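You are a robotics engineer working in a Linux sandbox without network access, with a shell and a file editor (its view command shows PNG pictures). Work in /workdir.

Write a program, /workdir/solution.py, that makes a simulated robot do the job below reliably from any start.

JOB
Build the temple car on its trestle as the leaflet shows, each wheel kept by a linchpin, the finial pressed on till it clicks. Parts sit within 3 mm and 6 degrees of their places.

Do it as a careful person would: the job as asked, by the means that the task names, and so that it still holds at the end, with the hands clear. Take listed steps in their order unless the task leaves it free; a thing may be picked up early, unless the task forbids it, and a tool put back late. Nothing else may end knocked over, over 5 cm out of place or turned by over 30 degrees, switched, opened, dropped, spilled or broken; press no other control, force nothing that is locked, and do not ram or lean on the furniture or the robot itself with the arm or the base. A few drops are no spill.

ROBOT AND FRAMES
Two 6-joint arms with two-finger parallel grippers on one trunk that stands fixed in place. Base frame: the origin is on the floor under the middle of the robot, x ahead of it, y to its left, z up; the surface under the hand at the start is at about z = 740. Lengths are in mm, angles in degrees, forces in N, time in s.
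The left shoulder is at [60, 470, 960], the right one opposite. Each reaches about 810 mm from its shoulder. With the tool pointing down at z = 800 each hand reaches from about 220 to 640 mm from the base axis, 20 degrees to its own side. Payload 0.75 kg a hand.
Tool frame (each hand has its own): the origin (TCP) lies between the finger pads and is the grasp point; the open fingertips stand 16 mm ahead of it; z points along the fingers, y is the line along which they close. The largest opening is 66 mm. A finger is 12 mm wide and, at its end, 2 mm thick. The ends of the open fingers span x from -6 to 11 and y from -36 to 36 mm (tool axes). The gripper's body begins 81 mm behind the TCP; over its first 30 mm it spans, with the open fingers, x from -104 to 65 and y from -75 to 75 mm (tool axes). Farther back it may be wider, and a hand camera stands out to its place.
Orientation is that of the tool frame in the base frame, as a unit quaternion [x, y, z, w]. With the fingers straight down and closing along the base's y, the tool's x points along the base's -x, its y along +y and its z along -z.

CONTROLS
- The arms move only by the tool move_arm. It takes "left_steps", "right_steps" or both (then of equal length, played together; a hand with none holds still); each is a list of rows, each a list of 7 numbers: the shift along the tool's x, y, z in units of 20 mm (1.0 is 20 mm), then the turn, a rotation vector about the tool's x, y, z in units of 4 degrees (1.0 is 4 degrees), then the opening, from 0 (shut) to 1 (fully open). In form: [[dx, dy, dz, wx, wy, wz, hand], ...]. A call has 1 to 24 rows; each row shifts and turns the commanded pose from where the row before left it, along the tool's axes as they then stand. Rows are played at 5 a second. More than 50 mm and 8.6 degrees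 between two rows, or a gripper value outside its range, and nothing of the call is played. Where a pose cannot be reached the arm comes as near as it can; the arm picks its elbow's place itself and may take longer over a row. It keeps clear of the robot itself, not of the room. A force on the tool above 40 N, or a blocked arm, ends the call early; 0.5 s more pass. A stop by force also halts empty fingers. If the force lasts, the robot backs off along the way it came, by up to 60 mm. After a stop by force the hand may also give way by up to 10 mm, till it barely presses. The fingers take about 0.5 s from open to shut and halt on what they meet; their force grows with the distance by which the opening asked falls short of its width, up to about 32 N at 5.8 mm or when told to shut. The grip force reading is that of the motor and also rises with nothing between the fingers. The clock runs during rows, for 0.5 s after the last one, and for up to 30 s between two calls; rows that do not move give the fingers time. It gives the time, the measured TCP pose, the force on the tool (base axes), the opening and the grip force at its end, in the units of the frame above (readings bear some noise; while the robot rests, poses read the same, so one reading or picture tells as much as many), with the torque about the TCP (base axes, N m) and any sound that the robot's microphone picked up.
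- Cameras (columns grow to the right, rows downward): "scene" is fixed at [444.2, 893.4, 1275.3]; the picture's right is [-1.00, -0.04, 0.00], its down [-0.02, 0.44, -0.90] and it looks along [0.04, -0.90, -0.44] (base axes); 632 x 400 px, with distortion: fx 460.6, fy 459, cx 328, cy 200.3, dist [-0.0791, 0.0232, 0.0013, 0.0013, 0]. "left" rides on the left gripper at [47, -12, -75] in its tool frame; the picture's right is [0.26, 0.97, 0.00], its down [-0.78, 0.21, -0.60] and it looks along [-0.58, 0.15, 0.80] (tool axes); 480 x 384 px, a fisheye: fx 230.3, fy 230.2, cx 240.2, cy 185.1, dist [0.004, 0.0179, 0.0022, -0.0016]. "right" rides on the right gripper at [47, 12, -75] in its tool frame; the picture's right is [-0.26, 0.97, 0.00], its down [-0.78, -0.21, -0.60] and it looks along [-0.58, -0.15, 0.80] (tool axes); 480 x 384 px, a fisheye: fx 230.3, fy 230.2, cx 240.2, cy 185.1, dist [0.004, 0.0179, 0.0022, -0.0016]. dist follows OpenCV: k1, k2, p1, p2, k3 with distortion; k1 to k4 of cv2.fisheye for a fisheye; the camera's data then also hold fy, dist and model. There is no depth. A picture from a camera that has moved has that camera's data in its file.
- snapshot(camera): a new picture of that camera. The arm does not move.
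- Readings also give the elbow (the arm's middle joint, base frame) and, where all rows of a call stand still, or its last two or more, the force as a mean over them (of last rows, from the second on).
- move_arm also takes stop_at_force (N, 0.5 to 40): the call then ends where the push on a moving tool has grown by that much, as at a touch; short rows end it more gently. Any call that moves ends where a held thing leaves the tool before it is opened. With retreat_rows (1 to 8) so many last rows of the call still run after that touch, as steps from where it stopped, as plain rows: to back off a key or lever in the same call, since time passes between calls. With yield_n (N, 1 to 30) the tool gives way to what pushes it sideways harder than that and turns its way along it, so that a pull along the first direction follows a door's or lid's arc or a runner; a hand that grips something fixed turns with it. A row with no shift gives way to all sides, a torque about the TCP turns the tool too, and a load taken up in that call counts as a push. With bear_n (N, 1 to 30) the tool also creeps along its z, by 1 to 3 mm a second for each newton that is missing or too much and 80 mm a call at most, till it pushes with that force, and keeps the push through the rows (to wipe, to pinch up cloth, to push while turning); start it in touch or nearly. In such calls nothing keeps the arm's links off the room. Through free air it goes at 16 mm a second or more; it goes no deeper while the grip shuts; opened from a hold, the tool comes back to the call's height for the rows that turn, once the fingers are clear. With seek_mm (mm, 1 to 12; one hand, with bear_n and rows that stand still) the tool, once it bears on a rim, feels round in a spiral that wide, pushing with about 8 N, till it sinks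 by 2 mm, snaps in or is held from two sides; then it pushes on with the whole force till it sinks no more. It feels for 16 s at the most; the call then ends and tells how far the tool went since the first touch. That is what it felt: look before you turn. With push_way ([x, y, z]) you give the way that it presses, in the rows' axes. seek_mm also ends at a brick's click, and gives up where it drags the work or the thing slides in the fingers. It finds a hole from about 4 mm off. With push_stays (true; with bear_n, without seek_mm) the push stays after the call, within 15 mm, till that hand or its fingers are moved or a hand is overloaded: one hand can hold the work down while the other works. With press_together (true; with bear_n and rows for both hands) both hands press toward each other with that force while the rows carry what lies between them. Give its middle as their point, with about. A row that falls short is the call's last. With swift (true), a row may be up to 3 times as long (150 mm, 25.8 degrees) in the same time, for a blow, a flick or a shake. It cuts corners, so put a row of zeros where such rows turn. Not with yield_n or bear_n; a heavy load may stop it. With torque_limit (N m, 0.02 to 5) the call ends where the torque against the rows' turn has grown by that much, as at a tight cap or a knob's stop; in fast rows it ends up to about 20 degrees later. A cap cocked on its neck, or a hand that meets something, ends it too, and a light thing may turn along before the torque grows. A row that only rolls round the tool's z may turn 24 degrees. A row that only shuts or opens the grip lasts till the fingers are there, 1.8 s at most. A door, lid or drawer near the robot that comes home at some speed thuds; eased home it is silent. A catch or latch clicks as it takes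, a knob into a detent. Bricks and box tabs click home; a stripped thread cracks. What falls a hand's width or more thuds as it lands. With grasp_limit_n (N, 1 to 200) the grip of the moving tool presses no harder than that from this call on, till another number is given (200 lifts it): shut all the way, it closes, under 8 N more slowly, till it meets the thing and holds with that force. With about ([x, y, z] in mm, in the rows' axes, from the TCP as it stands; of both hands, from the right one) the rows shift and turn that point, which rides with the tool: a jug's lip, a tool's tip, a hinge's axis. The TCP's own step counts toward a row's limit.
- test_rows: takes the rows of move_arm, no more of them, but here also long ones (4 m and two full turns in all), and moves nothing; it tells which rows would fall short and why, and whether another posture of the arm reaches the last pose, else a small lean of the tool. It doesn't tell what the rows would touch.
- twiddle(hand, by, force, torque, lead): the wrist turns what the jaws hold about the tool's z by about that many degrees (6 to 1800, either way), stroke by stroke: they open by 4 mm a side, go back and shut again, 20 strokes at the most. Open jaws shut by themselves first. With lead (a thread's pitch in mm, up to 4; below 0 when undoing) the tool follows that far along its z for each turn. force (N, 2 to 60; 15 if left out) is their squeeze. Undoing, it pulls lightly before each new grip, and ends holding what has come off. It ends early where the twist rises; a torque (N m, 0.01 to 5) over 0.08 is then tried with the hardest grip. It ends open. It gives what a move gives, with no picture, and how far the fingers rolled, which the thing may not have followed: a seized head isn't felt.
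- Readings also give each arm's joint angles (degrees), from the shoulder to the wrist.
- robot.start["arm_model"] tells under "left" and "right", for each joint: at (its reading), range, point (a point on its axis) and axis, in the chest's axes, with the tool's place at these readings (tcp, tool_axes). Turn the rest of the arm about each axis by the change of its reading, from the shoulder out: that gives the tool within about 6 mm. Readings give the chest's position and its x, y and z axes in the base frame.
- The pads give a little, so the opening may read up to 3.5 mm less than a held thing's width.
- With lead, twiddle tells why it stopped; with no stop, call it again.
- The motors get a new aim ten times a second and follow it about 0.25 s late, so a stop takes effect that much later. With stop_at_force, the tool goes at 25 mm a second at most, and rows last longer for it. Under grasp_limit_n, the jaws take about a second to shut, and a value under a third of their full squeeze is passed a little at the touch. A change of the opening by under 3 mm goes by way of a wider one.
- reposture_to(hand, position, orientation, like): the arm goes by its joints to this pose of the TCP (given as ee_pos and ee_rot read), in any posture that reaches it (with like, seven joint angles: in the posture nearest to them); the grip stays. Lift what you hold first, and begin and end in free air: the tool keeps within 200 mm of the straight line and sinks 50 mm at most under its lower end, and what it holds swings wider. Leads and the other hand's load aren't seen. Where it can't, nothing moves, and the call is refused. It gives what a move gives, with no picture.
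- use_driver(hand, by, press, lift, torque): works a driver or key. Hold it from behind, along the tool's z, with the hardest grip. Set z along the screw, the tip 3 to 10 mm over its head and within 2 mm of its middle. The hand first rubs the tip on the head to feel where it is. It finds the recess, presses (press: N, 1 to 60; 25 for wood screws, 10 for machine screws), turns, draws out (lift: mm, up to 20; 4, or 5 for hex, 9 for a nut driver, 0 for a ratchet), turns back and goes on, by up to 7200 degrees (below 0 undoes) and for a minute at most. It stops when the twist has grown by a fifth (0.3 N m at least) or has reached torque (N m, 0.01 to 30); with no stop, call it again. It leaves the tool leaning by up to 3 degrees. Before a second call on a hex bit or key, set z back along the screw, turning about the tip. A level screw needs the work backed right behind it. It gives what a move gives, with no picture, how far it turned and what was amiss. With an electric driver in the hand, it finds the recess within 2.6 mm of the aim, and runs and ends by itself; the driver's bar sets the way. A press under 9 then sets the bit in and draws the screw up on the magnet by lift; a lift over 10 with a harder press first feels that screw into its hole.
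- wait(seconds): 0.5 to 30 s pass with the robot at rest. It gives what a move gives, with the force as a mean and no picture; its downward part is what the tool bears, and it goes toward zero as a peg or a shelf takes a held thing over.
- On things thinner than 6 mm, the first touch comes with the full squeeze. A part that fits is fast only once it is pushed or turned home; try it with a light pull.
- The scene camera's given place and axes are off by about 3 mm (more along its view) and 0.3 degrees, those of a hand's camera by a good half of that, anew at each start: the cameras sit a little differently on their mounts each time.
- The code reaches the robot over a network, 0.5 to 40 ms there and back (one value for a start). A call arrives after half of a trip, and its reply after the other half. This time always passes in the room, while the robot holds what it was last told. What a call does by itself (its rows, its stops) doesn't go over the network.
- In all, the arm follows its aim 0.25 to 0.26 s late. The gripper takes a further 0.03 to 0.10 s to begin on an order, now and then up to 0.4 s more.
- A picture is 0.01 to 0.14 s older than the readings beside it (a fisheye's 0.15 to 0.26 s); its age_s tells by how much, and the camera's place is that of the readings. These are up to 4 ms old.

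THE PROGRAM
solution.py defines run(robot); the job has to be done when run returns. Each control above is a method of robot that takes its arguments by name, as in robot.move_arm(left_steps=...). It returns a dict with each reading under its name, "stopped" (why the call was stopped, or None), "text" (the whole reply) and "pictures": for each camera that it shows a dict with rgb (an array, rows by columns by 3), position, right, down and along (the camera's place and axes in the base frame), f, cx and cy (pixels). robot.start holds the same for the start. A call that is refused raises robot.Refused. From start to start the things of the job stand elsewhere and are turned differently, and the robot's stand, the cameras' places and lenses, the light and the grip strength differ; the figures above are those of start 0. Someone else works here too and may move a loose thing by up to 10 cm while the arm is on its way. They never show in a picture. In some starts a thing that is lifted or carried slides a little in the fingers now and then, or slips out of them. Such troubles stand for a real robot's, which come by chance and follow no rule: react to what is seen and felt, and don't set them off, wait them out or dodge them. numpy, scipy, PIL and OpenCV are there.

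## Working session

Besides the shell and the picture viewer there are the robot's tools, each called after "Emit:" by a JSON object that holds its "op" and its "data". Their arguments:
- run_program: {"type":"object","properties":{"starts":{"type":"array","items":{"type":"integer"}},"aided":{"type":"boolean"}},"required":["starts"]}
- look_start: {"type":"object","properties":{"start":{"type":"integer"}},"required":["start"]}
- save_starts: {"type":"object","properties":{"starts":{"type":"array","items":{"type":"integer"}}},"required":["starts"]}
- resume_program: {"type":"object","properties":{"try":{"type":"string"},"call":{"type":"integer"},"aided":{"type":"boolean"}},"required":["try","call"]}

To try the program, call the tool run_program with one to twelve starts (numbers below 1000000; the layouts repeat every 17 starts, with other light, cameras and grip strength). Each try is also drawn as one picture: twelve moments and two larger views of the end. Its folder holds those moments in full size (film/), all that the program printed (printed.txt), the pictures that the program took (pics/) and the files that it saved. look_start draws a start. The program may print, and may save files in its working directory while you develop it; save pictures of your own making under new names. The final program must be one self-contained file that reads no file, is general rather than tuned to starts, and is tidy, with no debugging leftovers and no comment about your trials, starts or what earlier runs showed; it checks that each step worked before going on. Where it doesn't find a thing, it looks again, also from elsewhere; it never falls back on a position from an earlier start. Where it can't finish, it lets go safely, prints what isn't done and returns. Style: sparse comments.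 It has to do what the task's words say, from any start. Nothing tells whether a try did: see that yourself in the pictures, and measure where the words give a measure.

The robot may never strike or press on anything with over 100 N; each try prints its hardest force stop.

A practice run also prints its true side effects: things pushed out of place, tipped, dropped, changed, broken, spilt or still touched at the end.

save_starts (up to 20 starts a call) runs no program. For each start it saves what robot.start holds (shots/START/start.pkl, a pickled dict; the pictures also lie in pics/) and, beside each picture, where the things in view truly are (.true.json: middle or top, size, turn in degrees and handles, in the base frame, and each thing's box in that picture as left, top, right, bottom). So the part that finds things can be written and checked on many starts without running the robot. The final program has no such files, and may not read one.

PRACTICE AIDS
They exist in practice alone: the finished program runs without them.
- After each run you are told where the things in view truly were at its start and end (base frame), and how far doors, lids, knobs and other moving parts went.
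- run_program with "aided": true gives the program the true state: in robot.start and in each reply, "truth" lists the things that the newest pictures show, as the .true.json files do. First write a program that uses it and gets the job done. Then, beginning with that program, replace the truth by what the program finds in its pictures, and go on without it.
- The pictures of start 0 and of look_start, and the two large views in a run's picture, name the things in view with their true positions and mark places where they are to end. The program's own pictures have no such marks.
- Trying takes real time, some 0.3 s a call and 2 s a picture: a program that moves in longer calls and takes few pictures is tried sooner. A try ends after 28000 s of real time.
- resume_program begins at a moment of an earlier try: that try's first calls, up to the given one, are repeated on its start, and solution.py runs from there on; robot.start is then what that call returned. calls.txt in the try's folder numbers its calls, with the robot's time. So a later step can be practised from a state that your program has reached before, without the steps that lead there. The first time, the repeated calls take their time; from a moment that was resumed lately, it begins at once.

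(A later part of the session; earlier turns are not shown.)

```bash
cd /workdir && cat src/a_base.py src/b_shapes.py src/c_models.py
```

```text
"""Builds the temple car with two arms, guided by edge models of the parts in the hand cameras."""
import collections
import copy
import functools
import itertools

import cv2
import numpy as np
from scipy.optimize import least_squares
from scipy.spatial.distance import cdist
from scipy.spatial.transform import Rotation

EX, EY, EZ = np.eye(3)
DEG = np.pi / 180
SIDE = {'left': 1, 'right': -1}
CORNERS = [(1, 1), (1, -1), (-1, 1), (-1, -1)]
norm = np.linalg.norm


class Trouble(Exception):
    """A step did not work and has to be tried anew."""


def unit(v):
    v = np.asarray(v, float)
    return v / np.maximum(norm(v, axis=-1, keepdims=True), 1e-12)


def skew(v):
    return np.array([[0, -v[2], v[1]], [v[2], 0, -v[0]], [-v[1], v[0], 0]])


def rot(v):
    a = norm(v)
    if a < 1e-12:
        return np.eye(3)
    k = skew(np.asarray(v) / a)
    return np.eye(3) + np.sin(a) * k + (1 - np.cos(a)) * k @ k


def rotvec(m):
    return Rotation.from_matrix(m[:3, :3]).as_rotvec()


def angle(a, b):
    return np.arctan2(norm(skew(a) @ b), np.dot(a, b))


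def swing(a, b):
    """The shortest turn that takes direction a to direction b."""
    axis = skew(a) @ b
    if norm(axis) < 1e-9:
        axis = skew(a) @ (EX if abs(a[0]) < 0.9 else EY)
    return rot(unit(axis) * angle(a, b))


def frame(p=(0, 0, 0), r=np.eye(3)):
    t = np.eye(4)
    t[:3, :3], t[:3, 3] = r, p
    return t


def inv(t):
    return frame(-t[:3, :3].T @ t[:3, 3], t[:3, :3].T)


def apply(t, x):
    return np.asarray(x, float) @ t[:3, :3].T + t[:3, 3]


def turns(axis, angles):
    """Frames turned about one axis by each of the angles."""
    k, a = np.pad(skew(axis), (0, 1)), np.asarray(angles, float)[..., None, None]
    return np.eye(4) + np.sin(a) * k + (1 - np.cos(a)) * (k @ k)


def circle(count):
    return np.arange(count) * 2 * np.pi / count


def shifted(t, d):
    return frame(d) @ t


def nudged(t, d):
    """Shifts t by d[:3] and turns it about its own origin by d[3:], in the outer frame's axes."""
    return frame(t[:3, 3] + d[:3], rot(d[3:]) @ t[:3, :3])


def offset(a, b):
    """The nudge that takes b to a."""
    return np.r_[a[:3, 3] - b[:3, 3], rotvec(a[:3, :3] @ b[:3, :3].T)]


def spread(shift, turn, axes=np.eye(4)):
    """Covariance of a nudge from its deviations in mm and degrees along the axes of a frame."""
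    root = np.kron(np.eye(2), axes[:3, :3]) * np.r_[np.ones(3) * shift, np.ones(3) * turn * DEG]
    return root @ root.T


# ---------------------------------------------------------------- shapes

PAINTS = {
    'none': (110, 100, 80), 'mat': (172, 157, 117), 'table': (112, 72, 43), 'teak': (120, 80, 48),
    'beech': (190, 146, 82), 'red': (182, 52, 38), 'yellow': (186, 136, 28), 'green': (52, 88, 42),
    'pink': (190, 88, 105), 'white': (208, 198, 162), 'orange': (200, 88, 28), 'blue': (48, 68, 124),
    'gold': (170, 120, 28), 'black': (42, 35, 25), 'hole': (35, 20, 8), 'socket': (50, 30, 20), 'hand': (35, 32, 28)}
PAINT = {name: i for i, name in enumerate(PAINTS)}
PALETTE = np.array(list(PAINTS.values()), float) / PAINTS['mat']


class Lathe:
    """A turned shape: (radius, height, paint from here on), running upward on the outside."""

    def __init__(self, profile, at=np.eye(4)):
        self.at = at
        self.r, self.z = np.array([p[:2] for p in profile], float).T
        names = itertools.accumulate((p[2:] for p in profile[:-1]), lambda a, b: b or a)
        self.paint = np.array([PAINT[n[0]] for n in names])
        self.dr, self.dz = np.diff(self.r), np.diff(self.z)
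        self.length = np.hypot(self.dr, self.dz)
        self.nr, self.nz = self.dz / self.length, -self.dr / self.length
        self.middle = EZ * (self.z.min() + self.z.max()) / 2
        self.radius = np.hypot(self.r, self.z - self.middle[2]).max()
        self.corners = np.array([(a * self.r.max(), b * self.r.max(), z)
                                 for a, b in CORNERS for z in (self.z.min(), self.z.max())])

    def cast(self, o, d):
        nr, nz = self.nr, self.nz
        c0 = nr * self.r[:-1] + nz * (self.z[:-1] - o[2])
        c1 = -nz * d[:, 2:]
        dd, od, oo = (d[:, :2] ** 2).sum(1)[:, None], (d[:, :2] @ o[:2])[:, None], o[:2] @ o[:2]
        a, b, c = nr ** 2 * dd - c1 ** 2, nr ** 2 * od - c0 * c1, nr ** 2 * oo - c0 ** 2
        with np.errstate(all='ignore'):
            root = np.where(np.abs(nr) < 1e-6, 0, np.sqrt(b * b - a * c))
            t = (-b - np.sign(nr) * root) / a
            r = np.sqrt(dd * t * t + 2 * od * t + oo) - self.r[:-1]
            z = o[2] + t * d[:, 2:] - self.z[:-1]
            s = (r * self.dr + z * self.dz) / self.length ** 2
            t = np.where((t > 0) & (s >= 0) & (s <= 1) & (np.abs(r * nr + z * nz) < 1e-3), t, np.inf)
        k, t = t.argmin(1), t.min(1)
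        out = unit(o[:2] + np.minimum(t, 1e5)[:, None] * d[:, :2])
        return t, self.paint[k], np.c_[out * nr[k, None], nz[k]]

    def edges(self, o, pitch):
        step = pitch * norm(o - self.middle)
        far, way = np.hypot(*o[:2]) + 1e-9, np.arctan2(o[1], o[0])
        lean = self.nz * (o[2] - self.z[:-1]) - self.nr * self.r[:-1]
        points, tangents = [np.zeros((0, 3))], [np.zeros((0, 3))]
        for k in np.flatnonzero(self.r > 0.3):
            i, j = max(k - 1, 0), min(k, len(lean) - 1)
            count = max(8, int(2 * np.pi * self.r[k] / step))
            a = (np.arange(count) + 0.37 * k) * 2 * np.pi / count
            seen = self.nr[[i, j], None] * far * np.cos(a) + lean[[i, j], None] > 0
            marked = i == j or self.paint[i] != self.paint[j] or \
                self.nr[i] * self.nr[j] + self.nz[i] * self.nz[j] < 0.3
            a = a[seen.any(0) if marked else seen[0] != seen[1]] + way
            points.append(np.c_[self.r[k] * np.cos(a), self.r[k] * np.sin(a), 0 * a + self.z[k]])
            tangents.append(np.c_[-np.sin(a), np.cos(a), 0 * a])
        for k in np.flatnonzero(np.abs(lean) < np.abs(self.nr) * far):
            count = int(self.length[k] / step + 0.7)
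            for sign in (1, -1):
                a = way + sign * np.arccos(-lean[k] / (self.nr[k] * far))
                out = np.array([np.cos(a), np.sin(a), 0])
                along = out * self.dr[k] + EZ * self.dz[k]
                s = (np.arange(count) + 0.5)[:, None] / max(count, 1)
                points.append(out * self.r[k] + EZ * self.z[k] + s * along)
                tangents.append(0 * s + along / self.length[k])
        return np.vstack(points), np.vstack(tangents)

    def distance(self, x):
        r = np.hypot(x[:, 0], x[:, 1])[:, None] - np.maximum(self.r[:-1], self.r[1:])
        z = np.abs(x[:, 2:] - self.z[:-1] - self.dz / 2) - np.abs(self.dz) / 2
        return (np.hypot(np.maximum(r, 0), np.maximum(z, 0)) + np.minimum(np.maximum(r, z), 0)).min(1)


class Box:
    """A box by its spans; with taper, the x and y spans at its upper end differ."""

    def __init__(self, x, y, z, paint, top=None, taper=None):
        ends = (x, y), taper or (x, y)
        grid = np.array([[[(a, b, c) for a in sorted(xs)] for b in sorted(ys)] for (xs, ys), c in zip(ends, z)], float)
        self.at, self.corners = np.eye(4), grid.reshape(8, 3)
        self.middle = self.corners.mean(0)
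        self.radius = norm(self.corners - self.middle, axis=1).max()
        faces = np.array([grid.take(i, k).reshape(4, 3) for k in range(3) for i in (0, 1)])
        normal = unit(np.cross(faces[:, 3] - faces[:, 0], faces[:, 2] - faces[:, 1]))
        self.normal = normal * np.sign((normal * (faces[:, 0] - self.middle)).sum(1))[:, None]
        self.level = (self.normal * faces[:, 0]).sum(1)
        self.paint = np.array([PAINT[name] for name in [paint, top or paint] + 4 * [paint]])
        self.lines = [(grid.take(j, m).take(i, k), 2 * k + i, 2 * m + j)
                      for k, m in ((0, 1), (0, 2), (1, 2)) for i in (0, 1) for j in (0, 1)]

    def cast(self, o, d):
        slope = d @ self.normal.T
        with np.errstate(all='ignore'):
            t = (self.level - self.normal @ o) / slope
        enter, leave = np.where(slope < 0, t, -np.inf), np.where(slope >= 0, t, np.inf).min(1)
        k, t = enter.argmax(1), enter.max(1)
        return np.where((t > 0) & (t < leave), t, np.inf), self.paint[k], self.normal[k]

    def edges(self, o, pitch):
        step = 1.5 * pitch * max(norm(o - self.middle), self.radius)
        seen = self.normal @ o > self.level
        points, tangents = [np.zeros((0, 3))], [np.zeros((0, 3))]
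        for (a, b), i, j in self.lines:
            count = int(norm(b - a) / step + 0.5)
            if count and (seen[i] or seen[j]):
                points.append(a + (np.arange(count)[:, None] + 0.5) / count * (b - a))
                tangents.append(np.tile(unit(b - a), (count, 1)))
        return np.vstack(points), np.vstack(tangents)

    def distance(self, x):
        q = self.normal @ x.T - self.level[:, None]
        return norm(np.maximum(q, 0), axis=0) + np.minimum(q.max(0), 0)


class CrossHole(Lathe):
    """The mouth of an upright hole in a round bar that runs along y."""

    def __init__(self, bore, bar, at):
        super().__init__([(bore, bar + 0.02, 'hole'), (0, bar + 0.02)], at)
        self.bar = bar

    def edges(self, o, pitch):
        points, tangents = super().edges(o, pitch / 2)
        points[:, 2] = np.sqrt(self.bar ** 2 - points[:, 0] ** 2) + 0.02
        return points, tangents


class Thing:
    """Shapes with exact edges, and bulk that only hides things or stands in the way."""

    def __init__(self, shapes, bulk=(), pose=np.eye(4)):
        self.shapes, self.solids, self.pose = shapes, list(shapes) + list(bulk), pose


def cast(things, eye, rays):
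    """Distance, paint, surface normal and index of the first thing on each ray."""
    far, paint = np.full(len(rays), np.inf), np.zeros(len(rays), int)
    normal, which = np.tile(EZ, (len(rays), 1)), np.full(len(rays), -1)
    for n, thing in enumerate(things):
        for shape in thing.solids:
            at = thing.pose @ shape.at
            to = apply(at, shape.middle) - eye
            gap = to @ to - shape.radius ** 2
            k = np.flatnonzero(rays @ to > np.sqrt(gap)) if gap > 0 else np.arange(len(rays))
            if len(k):
                t, p, m = shape.cast((eye - at[:3, 3]) @ at[:3, :3], rays[k] @ at[:3, :3])
                hit = t < far[k]
                k = k[hit]
                far[k], paint[k], normal[k], which[k] = t[hit], p[hit], m[hit] @ at[:3, :3].T, n
    return far, paint, normal, which


def clearance(balls, things, most=30.0):
    """The least gap between each set of balls (x, y, z, radius) and the things."""
    flat = balls.reshape(-1, 4)
    centres, reach = np.ascontiguousarray(flat[:, :3].T, np.float32), np.float32(flat[:, 3] + most)
    bounds, gap = np.vstack([centres - reach, -centres - reach]), np.full(len(flat), most)
    extent = bounds.min(1, initial=np.inf)
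    for thing in things:
        for shape in thing.solids:
            at = thing.pose @ shape.at
            box = np.float32(apply(at, shape.corners))
            box = np.concatenate([box.max(0), -box.min(0)])
            if (extent < box).all():
                k = np.flatnonzero((bounds < box[:, None]).all(0))
                gap[k] = np.minimum(gap[k], shape.distance(apply(inv(at), flat[k, :3])) - flat[k, 3])
    return gap.reshape(balls.shape[:-1]).min(-1)


def shaded(paint, normal):
    return PALETTE[paint] * (0.68 + 0.32 * normal[:, 2:])


# ---------------------------------------------------------------- the kit, in the frame of its board

DECK, AXLE, TABLE = 61.7, 31.8, -18.0


def span(half, middle=0.0):
    return middle - half, middle + half


def sockets(height):
    return [Lathe([(5.4, 0.02, 'socket'), (0, 0.02)], frame((38 * a, 38 * b, height))) for a, b in CORNERS]


def board_model():
    shapes = [Box((-194, 114), span(424), (-2, 0), 'mat'), Box(span(83.7), span(45.6), (0, 20.9), 'teak')]
    for s in (1, -1):
        shapes += [Box(span(12.9, -35), span(35.8, 182.5 * s), (0, 21.3), 'teak'),
                   Box(span(14.9, 55), span(43.8, 182.5 * s), (0, 13.1), 'teak'),
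                   Box(span(29.5, 30), span(3.8, 325 + 20 * s), (0, 8.2), 'teak')]
        shapes += [Box(span(19.6, -125), span(3.2, y + 9.6 * s), (0, 11.3), 'teak') for y in (-215, -150, 150, 215)]
    return Thing(shapes, [Box((-200, 120), span(430), (TABLE, -1), 'teak'),
                          Box((-236, 500), span(700), (-60, TABLE), 'table'),
                          Box((-260, -236), span(700), (-60, TABLE), 'none')] +
                 [Box(span(3, 80 * s), span(30), (20, 32), 'teak') for s in (1, -1)] +
                 [Box(span(2.5, 18 * s - 125), span(7, y * t), (0, 6), 'teak') for s, t in CORNERS for y in (150, 215)])


def car_model():
    shapes = [Box(span(69.9), span(49.9), (50.3, DECK), 'red'),
              Lathe([(3.8, DECK, 'beech'), (3.8, 69), (2.8, 70), (0, 70)])] + sockets(DECK)
    for a, b in CORNERS:
        shapes += [Lathe([(9.2, 40, 'yellow'), (9.2, 52.4), (6, 52.4, 'beech'), (6, 91.8), (4.5, 93.8), (0, 93.8)],
                         frame((48 * a, 0, AXLE), swing(EZ, b * EY))),
                   CrossHole(2, 6, frame((48 * a, 82 * b, AXLE)))]
    return Thing(shapes, [Box(span(76), span(50), (42, 46), 'yellow'), Box(span(68), span(48), (45, 52), 'yellow'),
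                          Box(span(64), span(36), (20, 45), 'hole')])


def dome(paint, band, radius, *curve):
    return [Lathe([(0, 0, 'hole'), (4.3, 0, paint), (radius - 1, 0), (radius, 1.3), (radius, 3, band),
                   (radius, 5.7, paint), *curve, (4.3, curve[-1][1], 'hole'), (0, curve[-1][1])])]


class Kind:
    """A sort of part: the heights and radii at which it may be gripped, and the tilts in which it can rest."""

    def __init__(self, name, depth, shapes, grips, rests):
        self.name, self.depth, self.shapes, self.grips, self.rests = name, depth, shapes, grips, rests
        corners = np.vstack([apply(shape.at, shape.corners) for shape in shapes])
        self.low, self.high = corners[:, 2].min(), corners[:, 2].max()
        self.middle, self.radius = EZ * (self.low + self.high) / 2, corners[:, 0].max()
        self.size = norm(corners - self.middle, axis=1).max()
        self.flips = [np.eye(4)] + [frame(2 * self.middle) @ turns(EX, np.pi)] * (rests[0] == 90)
        rng, found = np.random.default_rng(0), []
        for eye in 1000 * unit(rng.normal(size=(60, 3))):
            rays = unit(self.middle + self.size * rng.uniform(-1, 1, (500, 3)) - eye)
            far, paint, normal, _ = cast([Thing(shapes)], eye, rays)
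            found.append(np.c_[eye + np.minimum(far, 1e4)[:, None] * rays, normal, paint][paint > 0])
        found = np.vstack(found)
        gaps, order = np.full(len(found), np.inf), [0]
        for _ in range(299):
            gaps = np.minimum(gaps, norm(found[:, :3] - found[order[-1], :3], axis=1))
            order.append(gaps.argmax())
        self.skin, self.normals, self.paints = found[order, :3], found[order, 3:6], found[order, 6].astype(int)
        near = cdist(self.skin, found[:, :3]) < 3
        plain = ((near & (self.paints[:, None] == found[:, 6])).sum(1) / near.sum(1)) ** 4
        self.weights = plain / np.sqrt(np.bincount(self.paints, plain)[self.paints] + 5)
        self.weights /= self.weights.mean()
        self.balls = np.c_[self.skin - self.normals, np.full(len(order), 1.0)][:90]


def run_up(axis, depth, short=18):
    """The shift from a place to where its part is that far short of the mouth; level runs come in from above."""
    return axis * (depth + short) + EZ * (1 - axis[2]) * (short - 7)


class Part(Thing):
    def __init__(self, kind, pose=None):
        super().__init__(kind.shapes, pose=pose)
        self.kind, self.fitted, self.doubtful, self.confirmed, self.tried = kind, False, False, 0, []

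    @property
    def middle(self):
        return apply(self.pose, self.kind.middle)

    def gap(self, place):
        """How far the part's middle is from that of a place, in the place's axes."""
        return apply(inv(place), self.middle) - self.kind.middle

    def sits_at(self, place):
        lean = min(angle((self.pose @ flip)[:3, 2], place[:3, 2]) for flip in self.kind.flips)
        return norm(self.gap(place)) < 2.4 and lean < 5.5 * DEG

    def way_off(self):
        """The shifts, if any, that draw the part off a peg or out of a socket of the car."""
        gaps = [(place, self.gap(place)) for kind, place in STEPS if kind is self.kind]
        return [run_up(place[:3, 2], self.kind.depth - gap[2], short) for place, gap in gaps for short in (7, 18)
                if norm(gap[:2]) < 6 and abs(gap[2]) < self.kind.depth + 12]


WHEEL = Kind('wheel', 40, [Lathe([
    (7, -9, 'yellow'), (11.8, -9), (11.8, -5.25, 'red'), (14.7, -5.25, 'green'), (18.8, -5.25, 'red'),
    (23.2, -5.25, 'yellow'), (25.5, -5.25, 'red'), (28.4, -5.25), (28.4, 5.25), (25.5, 5.25, 'yellow'),
    (23.2, 5.25, 'red'), (18.8, 5.25, 'green'), (14.7, 5.25, 'red'), (11.8, 5.25, 'yellow'), (11.8, 9),
    (7, 9, 'hole'), (7, -9)])], [(0, 28.4), (2.5, 28.4)], (90, 0))
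PIN = Kind('linchpin', 20, [Lathe([
    (0, 0, 'beech'), (1, 0.1), (1.75, 1.8), (1.75, 20, 'black'), (5.8, 20), (5.8, 29.5), (4.7, 33), (2.7, 36),
    (0, 36)])], [(26.5, 5.8)], (82,))
SEAT = Kind('lotus seat', 8.3, [Lathe([
    (0, 0, 'hole'), (4.3, 0, 'pink'), (15.9, 0), (15.9, 10.2), (11.3, 10.2), (11.5, 16.5), (18.3, 26), (18.3, 27.7),
    (5.6, 27.7, 'white'), (8.9, 34), (6.3, 41.8), (0, 48)])], [(6.5, 15.9), (27, 18)], (0, 86))
PILLAR = Kind('pillar', 11, [Lathe([
    (0, 0, 'beech'), (3.4, 0), (4.9, 2.3), (4.9, 11, 'green'), (8.9, 11), (8.9, 13.1, 'yellow'), (8.9, 18.2, 'green'),
    (8.9, 19.5), (6, 24.4), (7.6, 42, 'red'), (7.6, 48, 'green'), (6, 65.6), (8.9, 70.5), (8.9, 71.8, 'yellow'),
    (8.9, 76.9, 'green'), (8.9, 79), (4.9, 79, 'beech'), (4.9, 87.7), (3.4, 90), (0, 90)])],
    [(45, 7.5), (75, 8.9)], (90, 0))
ROOF = Kind('roof', 11, [Box(span(51.9), span(51.9), (0, 7.3), 'red'), Lathe([
    (29, 7.3, 'green'), (29.6, 9, 'yellow'), (29.6, 19.5), (25.7, 24.2), (4, 24.2, 'beech'), (4, 89.5), (2.8, 91),
    (0, 91)])] + sockets(7.3), [(45, 4)], (0, 122))
ORANGE = Kind('orange dome', 67, dome('orange', 'black', 27, (26, 10.4), (21.7, 15.8), (14.8, 18)), [(6, 27)], (0, 180))
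BLUE = Kind('blue dome', 49, dome('blue', 'beech', 22, (20.2, 10.7), (16.1, 15.2), (11.2, 17)), [(6, 22)], (0, 180))
WHITE = Kind('white dome', 32, dome('white', 'red', 17, (16.6, 10.5), (14, 16.7), (8.5, 22)), [(7, 17)], (0, 180))
FINIAL = Kind('finial', 10, [Lathe([
    (0, 0, 'gold'), (8.7, 0), (8.7, 10.6), (5.4, 14), (7.9, 17.5), (6.5, 21.6), (2.9, 29), (0, 35.5)])],
    [(7.5, 8.7)], (0, 92))
KINDS = WHEEL, PIN, SEAT, PILLAR, ROOF, ORANGE, BLUE, WHITE, FINIAL

RACKS = [(kind, frame((x, y * s, 3))) for kind, x, ys in ((PIN, -35, (160, 205)), (PILLAR, 55, (155, 210)))
         for y in ys for s in (1, -1)]
STEPS = ([(WHEEL, frame((48 * a, 63.2 * b, AXLE), swing(EZ, b * EY))) for a, b in CORNERS] +
         [(PIN, frame((48 * a, 82 * b, 18.4))) for a, b in CORNERS] + [(SEAT, frame(62 * EZ))] +
         [(PILLAR, frame((38 * a, 38 * b, 51))) for a, b in CORNERS] +
         [(kind, frame((130.3 + z) * EZ)) for kind, z in ((ROOF, 0), (ORANGE, 24), (BLUE, 42), (WHITE, 59), (FINIAL, 81))])
```

```bash
cd /workdir && cat src/d_vision.py src/dd_find.py
```

```text
# ---------------------------------------------------------------- pictures

GRID = 4


def tone(rgb):
    """Log brightness and two colour ratios."""
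    rgb = rgb + 0.1
    total = rgb.sum(-1)
    return np.stack([0.3 * np.log(total), 1.2 * (rgb[..., 0] - rgb[..., 1]) / total,
                     1.2 * (rgb[..., 1] - rgb[..., 2]) / total], -1)


def lookup(image, uv):
    flat = np.asarray(uv, np.float32).reshape(-1, 2)
    rows = np.resize(flat, (len(flat) // 1024 + 1, 1024, 2))
    out = cv2.remap(image, rows, None, cv2.INTER_LINEAR, borderMode=cv2.BORDER_REPLICATE)
    return out.reshape((-1,) + image.shape[2:])[:len(flat)].reshape(uv.shape[:-1] + image.shape[2:])


class View:
    """A picture with the pose of its camera."""

    def __init__(self, picture):
        self.raw = np.asarray(picture['rgb'])
        axes = np.c_[picture['right'], picture['down'], picture['along']]
        self.pose = frame(picture['position'], Rotation.from_matrix(axes).as_matrix())
        self.f = np.array([picture['f'], picture.get('fy', picture['f'])])
        self.centre = np.array([picture['cx'], picture['cy']])
        self.dist = np.r_[picture.get('dist', []), np.zeros(5)][:5]
        self.fisheye = picture.get('model') == 'fisheye'
        self.size = np.array(self.raw.shape[1::-1])
        self.usable = np.zeros(self.raw.shape[:2], np.uint8)
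        self.usable[3:-3, 3:-3] = 1
        if self.fisheye:
            rim = cv2.morphologyEx((self.raw.max(2) < 6).astype(np.uint8), cv2.MORPH_OPEN, np.ones((7, 7)))
            v, u = np.indices(rim.shape)
            rim[np.hypot(u - self.centre[0], v - self.centre[1]) < 0.95 * self.f[0]] = 0
            self.usable[cv2.dilate(rim, np.ones((13, 13))) > 0] = 0
        self.lens, self.hands = self.usable, []
        self.balance(PAINTS['mat'])

    def balance(self, mat):
        self.rgb, self.ceiling = (self.raw / np.asarray(mat)).astype(np.float32), 255 / np.asarray(mat)
        self.tone = tone(cv2.GaussianBlur(self.rgb, (0, 0), 0.7))

    def pixels(self, x):
        x = apply(inv(self.pose), x)
        k = self.dist
        if self.fisheye:
            r = np.hypot(x[..., 0], x[..., 1]) + 1e-12
            a = np.minimum(np.arctan2(r, x[..., 2]), 1.6)
            s = a * a
            xy = x[..., :2] * (a * (1 + s * (k[0] + s * (k[1] + s * (k[2] + s * k[3])))) / r)[..., None]
        else:
            u, v = np.moveaxis(np.clip(x[..., :2] / np.maximum(x[..., 2:], 1e-6), -1.5, 1.5), -1, 0)
            s = u * u + v * v
            g = 1 + s * (k[0] + s * (k[1] + s * k[4]))
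            xy = np.stack([u * g + 2 * k[2] * u * v + k[3] * (s + 2 * u * u),
                           v * g + 2 * k[3] * u * v + k[2] * (s + 2 * v * v)], -1)
        return xy * self.f + self.centre

    def rays(self, uv):
        xy = ((np.asarray(uv, float) - self.centre) / self.f).reshape(-1, 1, 2)
        if self.fisheye:
            xy = cv2.fisheye.undistortPoints(xy, np.eye(3), self.dist[:4])
        else:
            xy = cv2.undistortPoints(xy, np.eye(3), self.dist)
        return unit(np.c_[xy[:, 0], np.ones(len(xy))]) @ self.pose[:3, :3].T

    def expect(self, things):
        """The paints that the things would show, on a coarse grid."""
        v, u = np.indices(self.size[::-1] // GRID) * GRID + (GRID - 1) / 2
        return cast(things, self.pose[:3, 3], self.rays(np.dstack([u, v])))[1].reshape(u.shape)

    def hide(self, things):
        hidden = cv2.dilate(np.uint8(self.expect(things) > 0), np.ones((3, 3)))
        self.usable = self.lens * (1 - cv2.resize(hidden, self.size, interpolation=cv2.INTER_NEAREST))

    def shows(self, uv):
        k = np.clip(np.rint(uv), 0, self.size - 1).astype(int)
        return self.usable[k[..., 1], k[..., 0]] > 0


class Outline:
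    """The edges of some things that a view should show, with the colours expected on both sides."""

    def __init__(self, view, things, scene, pitch=3.0):
        self.view = view
        eye, pixel = view.pose[:3, 3], 1 / view.f[0]
        points, tangents, owner = [], [], []
        for thing in things:
            for shape in thing.shapes:
                at = thing.pose @ shape.at
                x, t = shape.edges((eye - at[:3, 3]) @ at[:3, :3], pitch * pixel)
                owner.append(np.full(len(x), len(points)))
                points.append(apply(at, x))
                tangents.append(t @ at[:3, :3].T)
        x, t, owner = np.vstack(points), np.vstack(tangents), np.concatenate(owner)
        keep = view.shows(view.pixels(x))
        x, t, owner = x[keep], t[keep], owner[keep]
        far = norm(x - eye, axis=1)
        ray = (x - eye) / far[:, None]
        side = unit(np.cross(t, ray))
        rays = np.vstack([ray + s * pixel * side for s in (0, -0.8, 0.8, -2.2, 2.2)])
        depth, paint, normal, _ = cast(scene, eye, unit(rays))
        colour, paint = shaded(paint, normal).reshape(5, -1, 3), paint.reshape(5, -1)
        jump = tone(0.6 * colour[2] + 0.4 * colour[4]) - tone(0.6 * colour[1] + 0.4 * colour[3])
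        pale = (np.sort(paint[1:3], 0).T == (PAINT['mat'], PAINT['white'])).all(1)
        unknown = (paint[1:3] == PAINT['none']).any(0) & (paint[1] != paint[2])
        jump[pale], jump[unknown] = (0.06, 0, 0), (0.14, 0, 0)
        keep = (depth[:len(x)] > far - 0.7) & (norm(jump, axis=1) > 0.05) & (np.abs((t * ray).sum(1)) < 0.97)
        keep &= (paint[1:3] == paint[3:]).any(0)
        normal = normal.reshape(5, -1, 3)
        facing = -(normal[1:3] * ray).sum(2).min(0)
        bold = np.minimum(norm(jump, axis=1) / 0.25, 1) * (0.4 + 0.6 * (paint[1:3] == paint[3:]).all(0))
        bold *= np.where((normal[1] * normal[2]).sum(1) > 0.95, np.clip(3 * facing - 0.8, 0.1, 1), 1)
        self.x, self.side, self.jump = x[keep], (side * far[:, None] * pixel)[keep], jump[keep]
        self.paint, self.owner, self.vague, self.bold = paint[1:3, keep], owner[keep], (pale | unknown)[keep], bold[keep]

    def project(self, x, move=np.eye(4)):
        uv = self.view.pixels(x)
        return uv, unit(self.view.pixels(x + self.side @ move[:3, :3].T) - uv)

    def slopes(self, x, pivot):
        """How each point's pixel moves with a nudge about the pivot."""
        uv = self.view.pixels(x)
        j = np.stack([(self.view.pixels(x + 0.01 * e) - uv) / 0.01 for e in np.eye(3)], -1)
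        return np.concatenate([j, np.cross((x - pivot)[:, None], j)], -1)

    def search(self, uv, normal, reach):
        """How far off, along its normal, the picture shows each edge, and how clearly."""
        s = np.arange(-np.ceil(reach) - 1.5, np.ceil(reach) + 1.6, 0.5)
        along = normal[:, ::-1] * (1, -1)
        at = uv[:, None, None] + normal[:, None, None] * s[:, None, None] + along[:, None, None] * [[-0.8], [0.8]]
        line = lookup(self.view.rgb, at).mean(2)
        shade = tone(line)
        jump, s = shade[:, 4:] - shade[:, :-4], s[2:-2]
        want = norm(self.jump, axis=1)[:, None]
        match = (jump * (self.jump / want)[:, None]).sum(2)
        match[self.vague] = norm(jump[self.vague], axis=2)
        match *= np.clip(match / (norm(jump, axis=2) + 1e-6), 0, 1) ** 2
        quality = np.clip(match / (0.45 * want + 0.02), 0, 1.5)
        slope = norm(line[:, 3:-1] - line[:, 1:-3] + 0.5 * (line[:, 4:] - line[:, :-4]), axis=2)
        peak = (slope[:, 1:-1] >= slope[:, :-2]) & (slope[:, 1:-1] > slope[:, 2:])
        k = 1 + (peak * quality[:, 1:-1] * np.exp(-0.5 * (s[1:-1] / reach) ** 2)).argmax(1)
        i = np.arange(len(uv))
        a, b, c = slope[i, k - 1], slope[i, k], slope[i, k + 1]
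        miss = s[k] + 0.25 * np.clip((c - a) / np.maximum(2 * b - a - c, 1e-6), -1, 1)
        good = peak[i, k - 1] & self.view.shows(uv + normal * miss[:, None])
        return miss, good * np.clip((quality[i, k] - 0.2) / 0.5, 0, 1)


class Fit:
    """Moves outlines, as one rigid body, onto the edges in their pictures."""

    def __init__(self, outlines, pivot, cov, start=np.zeros(6)):
        self.outlines = [o for o in outlines if len(o.x)]
        self.pivot, self.prior, self.cov = np.array(pivot, float), cov, cov
        self.nudge, self.info = np.array(start), np.zeros((6, 6))
        self.share, self.count, self.total = 0.0, 0.0, sum(o.bold.sum() for o in outlines)

    @property
    def move(self):
        return nudged(frame(self.pivot), self.nudge) @ frame(-self.pivot)

    def rough(self, draws=1500):
        """Random search within the prior, on pictures that are blurred less and less."""
        if not self.outlines:
            return self
        rng = np.random.default_rng(0)
        sets = []
        for o in self.outlines:
            k = np.argsort(rng.random(len(o.x)) + o.vague)[:400 // len(self.outlines)]
            uv, normal = o.project(o.x)
            want = norm(o.jump[k], axis=1)[:, None]
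            sets.append((o.view, uv[k], normal[k], o.slopes(o.x[k], self.pivot), o.jump[k] / want / (want + 0.1)))
        mean, cov, stiff = self.nudge, self.prior, np.linalg.inv(self.prior)
        for _ in range(5):
            tries = np.vstack([mean, rng.multivariate_normal(mean, cov, draws, method='eigh')])
            score = -0.004 * np.einsum('ni,ij,nj->n', tries, stiff, tries)
            for view, uv, normal, slopes, jump in sets:
                at = uv + (tries @ slopes.reshape(-1, 6).T).reshape(len(tries), -1, 2)
                blur = float(np.clip(0.2 * np.median(at.std(0)), 1, 4))
                image = cv2.GaussianBlur(view.tone, (0, 0), 0.7 * blur)
                seen = lookup(image, at + normal * blur) - lookup(image, at - normal * blur)
                match = np.einsum('nki,ki->nk', seen, jump.astype(np.float32))
                match *= np.abs(match) / (norm(seen, axis=2) * norm(jump, axis=1) + 1e-6)
                score += (np.clip(match, -0.2, 0.6) * view.shows(at)).mean(1) / len(sets)
            best = tries[np.argsort(-score)[:25]]
            mean, cov = best[0], 0.7 * (best - best[0]).T @ (best - best[0]) / len(best) + 0.02 * cov
            draws = 500
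        self.nudge = mean
        return self

    def fine(self, reaches=(4, 2.5, 1.5)):
        stiff = np.linalg.inv(self.prior)
        for reach in reaches if self.outlines else ():
            rows, move = [], self.move
            for o in self.outlines:
                x = apply(move, o.x)
                o.uv, o.normal = o.project(x, move)
                o.miss, o.clear = o.search(o.uv, o.normal, reach)
                j = np.einsum('ni,nij->nj', o.normal, o.slopes(x, self.pivot + self.nudge[:3]))
                rows.append(np.c_[j, o.miss, o.clear, o.bold])
            rows = np.vstack(rows)
            j, (miss, clear, bold) = rows[:, :6], rows[:, 6:].T
            step = np.zeros(6)
            for scale in np.geomspace(reach / 2, max(reach / 5, 0.5), 5):
                w = clear * bold / (1 + ((miss - j @ step) / scale) ** 2) ** 1.5
                self.info = (j.T * w) @ j
                self.cov = np.linalg.inv(self.info + stiff)
                step = self.cov @ ((j.T * w) @ miss - stiff @ self.nudge)
            self.nudge = self.nudge + step
            self.count = float((bold * clear * (np.abs(miss - j @ step) < 1)).sum())
            self.share = self.count / self.total
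        return self


class Evidence:
    """How much better each paint explains the pixels of a view than what is known to be there."""

    def __init__(self, view):
        self.view = view
        seen = tone(cv2.resize(view.rgb, view.size // 2, interpolation=cv2.INTER_AREA)) / 0.035
        light, glare = np.mgrid[0.35:1.2:9j, 0:0.72:7j].reshape(2, -1, 1)
        looks = tone(np.minimum(np.hypot(PALETTE[:, None] * light, glare * (1, 1.05, 1.2)), view.ceiling)) / 0.035
        odd = (4 * (light - 0.85) ** 2 + 3 * glare ** 2).ravel()
        cost = np.array([(cdist(seen.reshape(-1, 3), look, 'sqeuclidean') / 2 + odd).min(1) for look in looks])
        ring = np.uint8(np.rint(np.hypot(*np.mgrid[-4:5, -4:5])) == 4)
        pit = np.clip(1.5 * (cv2.erode(seen[..., 0], ring) - seen[..., 0] - 1), 0, 4).ravel()
        pale, dark = [PAINT['mat'], PAINT['white']], PALETTE.max(1) < 0.3
        cost[pale], cost[dark] = np.maximum(cost[pale].min(0), pit), np.minimum(cost[dark].min(0), 5 - 1.2 * pit)
        cost[PAINT['none']] = 0
        self.cost = np.minimum(cost, 5).astype(np.float32).reshape((-1,) + seen.shape[:2])
        v, u = np.indices(seen.shape[:2]) * 2 + 0.5
        self.rays = view.rays(np.dstack([u, v]))
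        self.known, self.depth = np.full(u.shape, 4, np.float32), np.full(u.shape, 1e4, np.float32)

    def explain(self, things):
        far, paint = (a.reshape(self.depth.shape) for a in cast(things, self.view.pose[:3, 3], self.rays)[:2])
        paint[far > np.where(self.depth < 1e4, self.depth, np.inf)] = -1
        self.depth = np.minimum(self.depth, far).astype(np.float32)
        for p in np.unique(paint[paint >= 0]):
            near = cv2.dilate(np.uint8(paint == p), None) > 0
            self.known[near] = np.minimum(self.known[near], self.cost[p][near])
        return self

    def odds(self, x, paints):
        """The odds for the paints at the points x, and whether the view shows these points."""
        uv = self.view.pixels(x)
        half = (uv - 0.5) / 2
        shown = self.view.shows(uv) & (lookup(self.depth, half) > norm(x - self.view.pose[:3, 3], axis=-1) - 6)
        odds = np.zeros(shown.shape)
        for p in np.unique(paints):
            odds[..., paints == p] = lookup(np.clip(self.known - self.cost[p], -2, 2) / 2, half[..., paints == p, :])
        return odds * shown, shown

    def rate(self, kind, poses, count=None):
        """Summed odds and visible area of a part in each of the poses."""
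        turn = poses[:, :3, :3].swapaxes(1, 2)
        x = kind.skin[:count] @ turn + poses[:, None, :3, 3]
        to = self.view.pose[:3, 3] - x
        area = np.maximum((kind.normals[:count] @ turn * to).sum(2), 0) * 250 / np.maximum((to * to).sum(2), 150 ** 2)
        odds, shown = self.odds(x, kind.paints[:count])
        area *= kind.weights[:count]
        return 4 * np.array([(area * odds).mean(1), (area * shown).mean(1)])


def resting(kind, spots, turn):
    """Poses with these turns in which a part lies on the spots."""
    poses = turn.copy()
    poses[:, :3, 3] = spots - turn[:, :3, :3] @ kind.middle * (1, 1, 0)
    poses[:, 2, 3] -= (turn[:, 2, :3] @ kind.skin.T).min(1)
    return poses


def likely_spots(kind, evidence, ground):
    """Spots on a grid of the ground over which the views show the paints of a part, the best first."""
    top = resting(kind, np.zeros(3), turns(EY, [kind.rests[0] * DEG]))[0]
    up, score = (kind.normals @ top[2, :3] > 0.3) & (kind.weights > 0.5), 0
    for p in np.unique(kind.paints[up]):
        patch = apply(top, kind.skin[up & (kind.paints == p)])
        x, votes, seen = ground + np.median(patch[:, 2]) * EZ, 0, 0.6
        for e in evidence:
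            odds, shown = e.odds(x[:, :, None], np.array([p]))
            weight = (300 / norm(x - e.view.pose[:3, 3], axis=2)) ** 2
            votes, seen = votes + weight * odds[..., 0].clip(-0.5), seen + weight * shown[..., 0]
        score += len(patch) ** 0.25 * cv2.GaussianBlur(votes / seen, (0, 0), 0.15 * patch[:, :2].std() + 0.3)
    peaks = (score == cv2.dilate(score, np.ones((9, 9)))) & (seen > 1)
    return ground[peaks][np.argsort(-score[peaks])]


def likely_pose(kind, evidence, spot, tilt, leaning):
    """Searches the poses near a spot and a resting tilt for the one that the colours favour."""
    rng, count = np.random.default_rng(0), 500
    free = np.array([1, 1, 0.15, 0, 0, 1]).clip(leaning)
    spin = rng.uniform(0, 2 * np.pi, (2, count))
    turn = turns(EZ, spin[0]) @ turns(EY, tilt * DEG + leaning * rng.normal(0, 30 * DEG, count))
    spots = spot + rng.normal(size=(count, 3)) * (4 + 0.15 * kind.size) * free[:3]
    poses, centre = resting(kind, spots, turn @ turns(EZ, spin[1] if kind is ROOF else -spin[0])), frame(kind.middle)
    for scale in (4, 3, 2, 1.4, 1, 0):
        score = sum(e.rate(kind, poses, 100 if scale > 2 else None)[0] for e in evidence)
        best = poses[np.argsort(-score)[:8]]
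        poses, noise = np.repeat(best @ centre, 15, 0), rng.normal(0, scale, (120, 6)) * free
        poses[:, :3, 3] += 0.6 * noise[:, :3]
        poses[:, :3, :3] = Rotation.from_rotvec(noise[:, 3:] * 1.2 / kind.size).as_matrix() @ poses[:, :3, :3]
        poses = np.concatenate([best, poses @ inv(centre)])
    return best[0]
```

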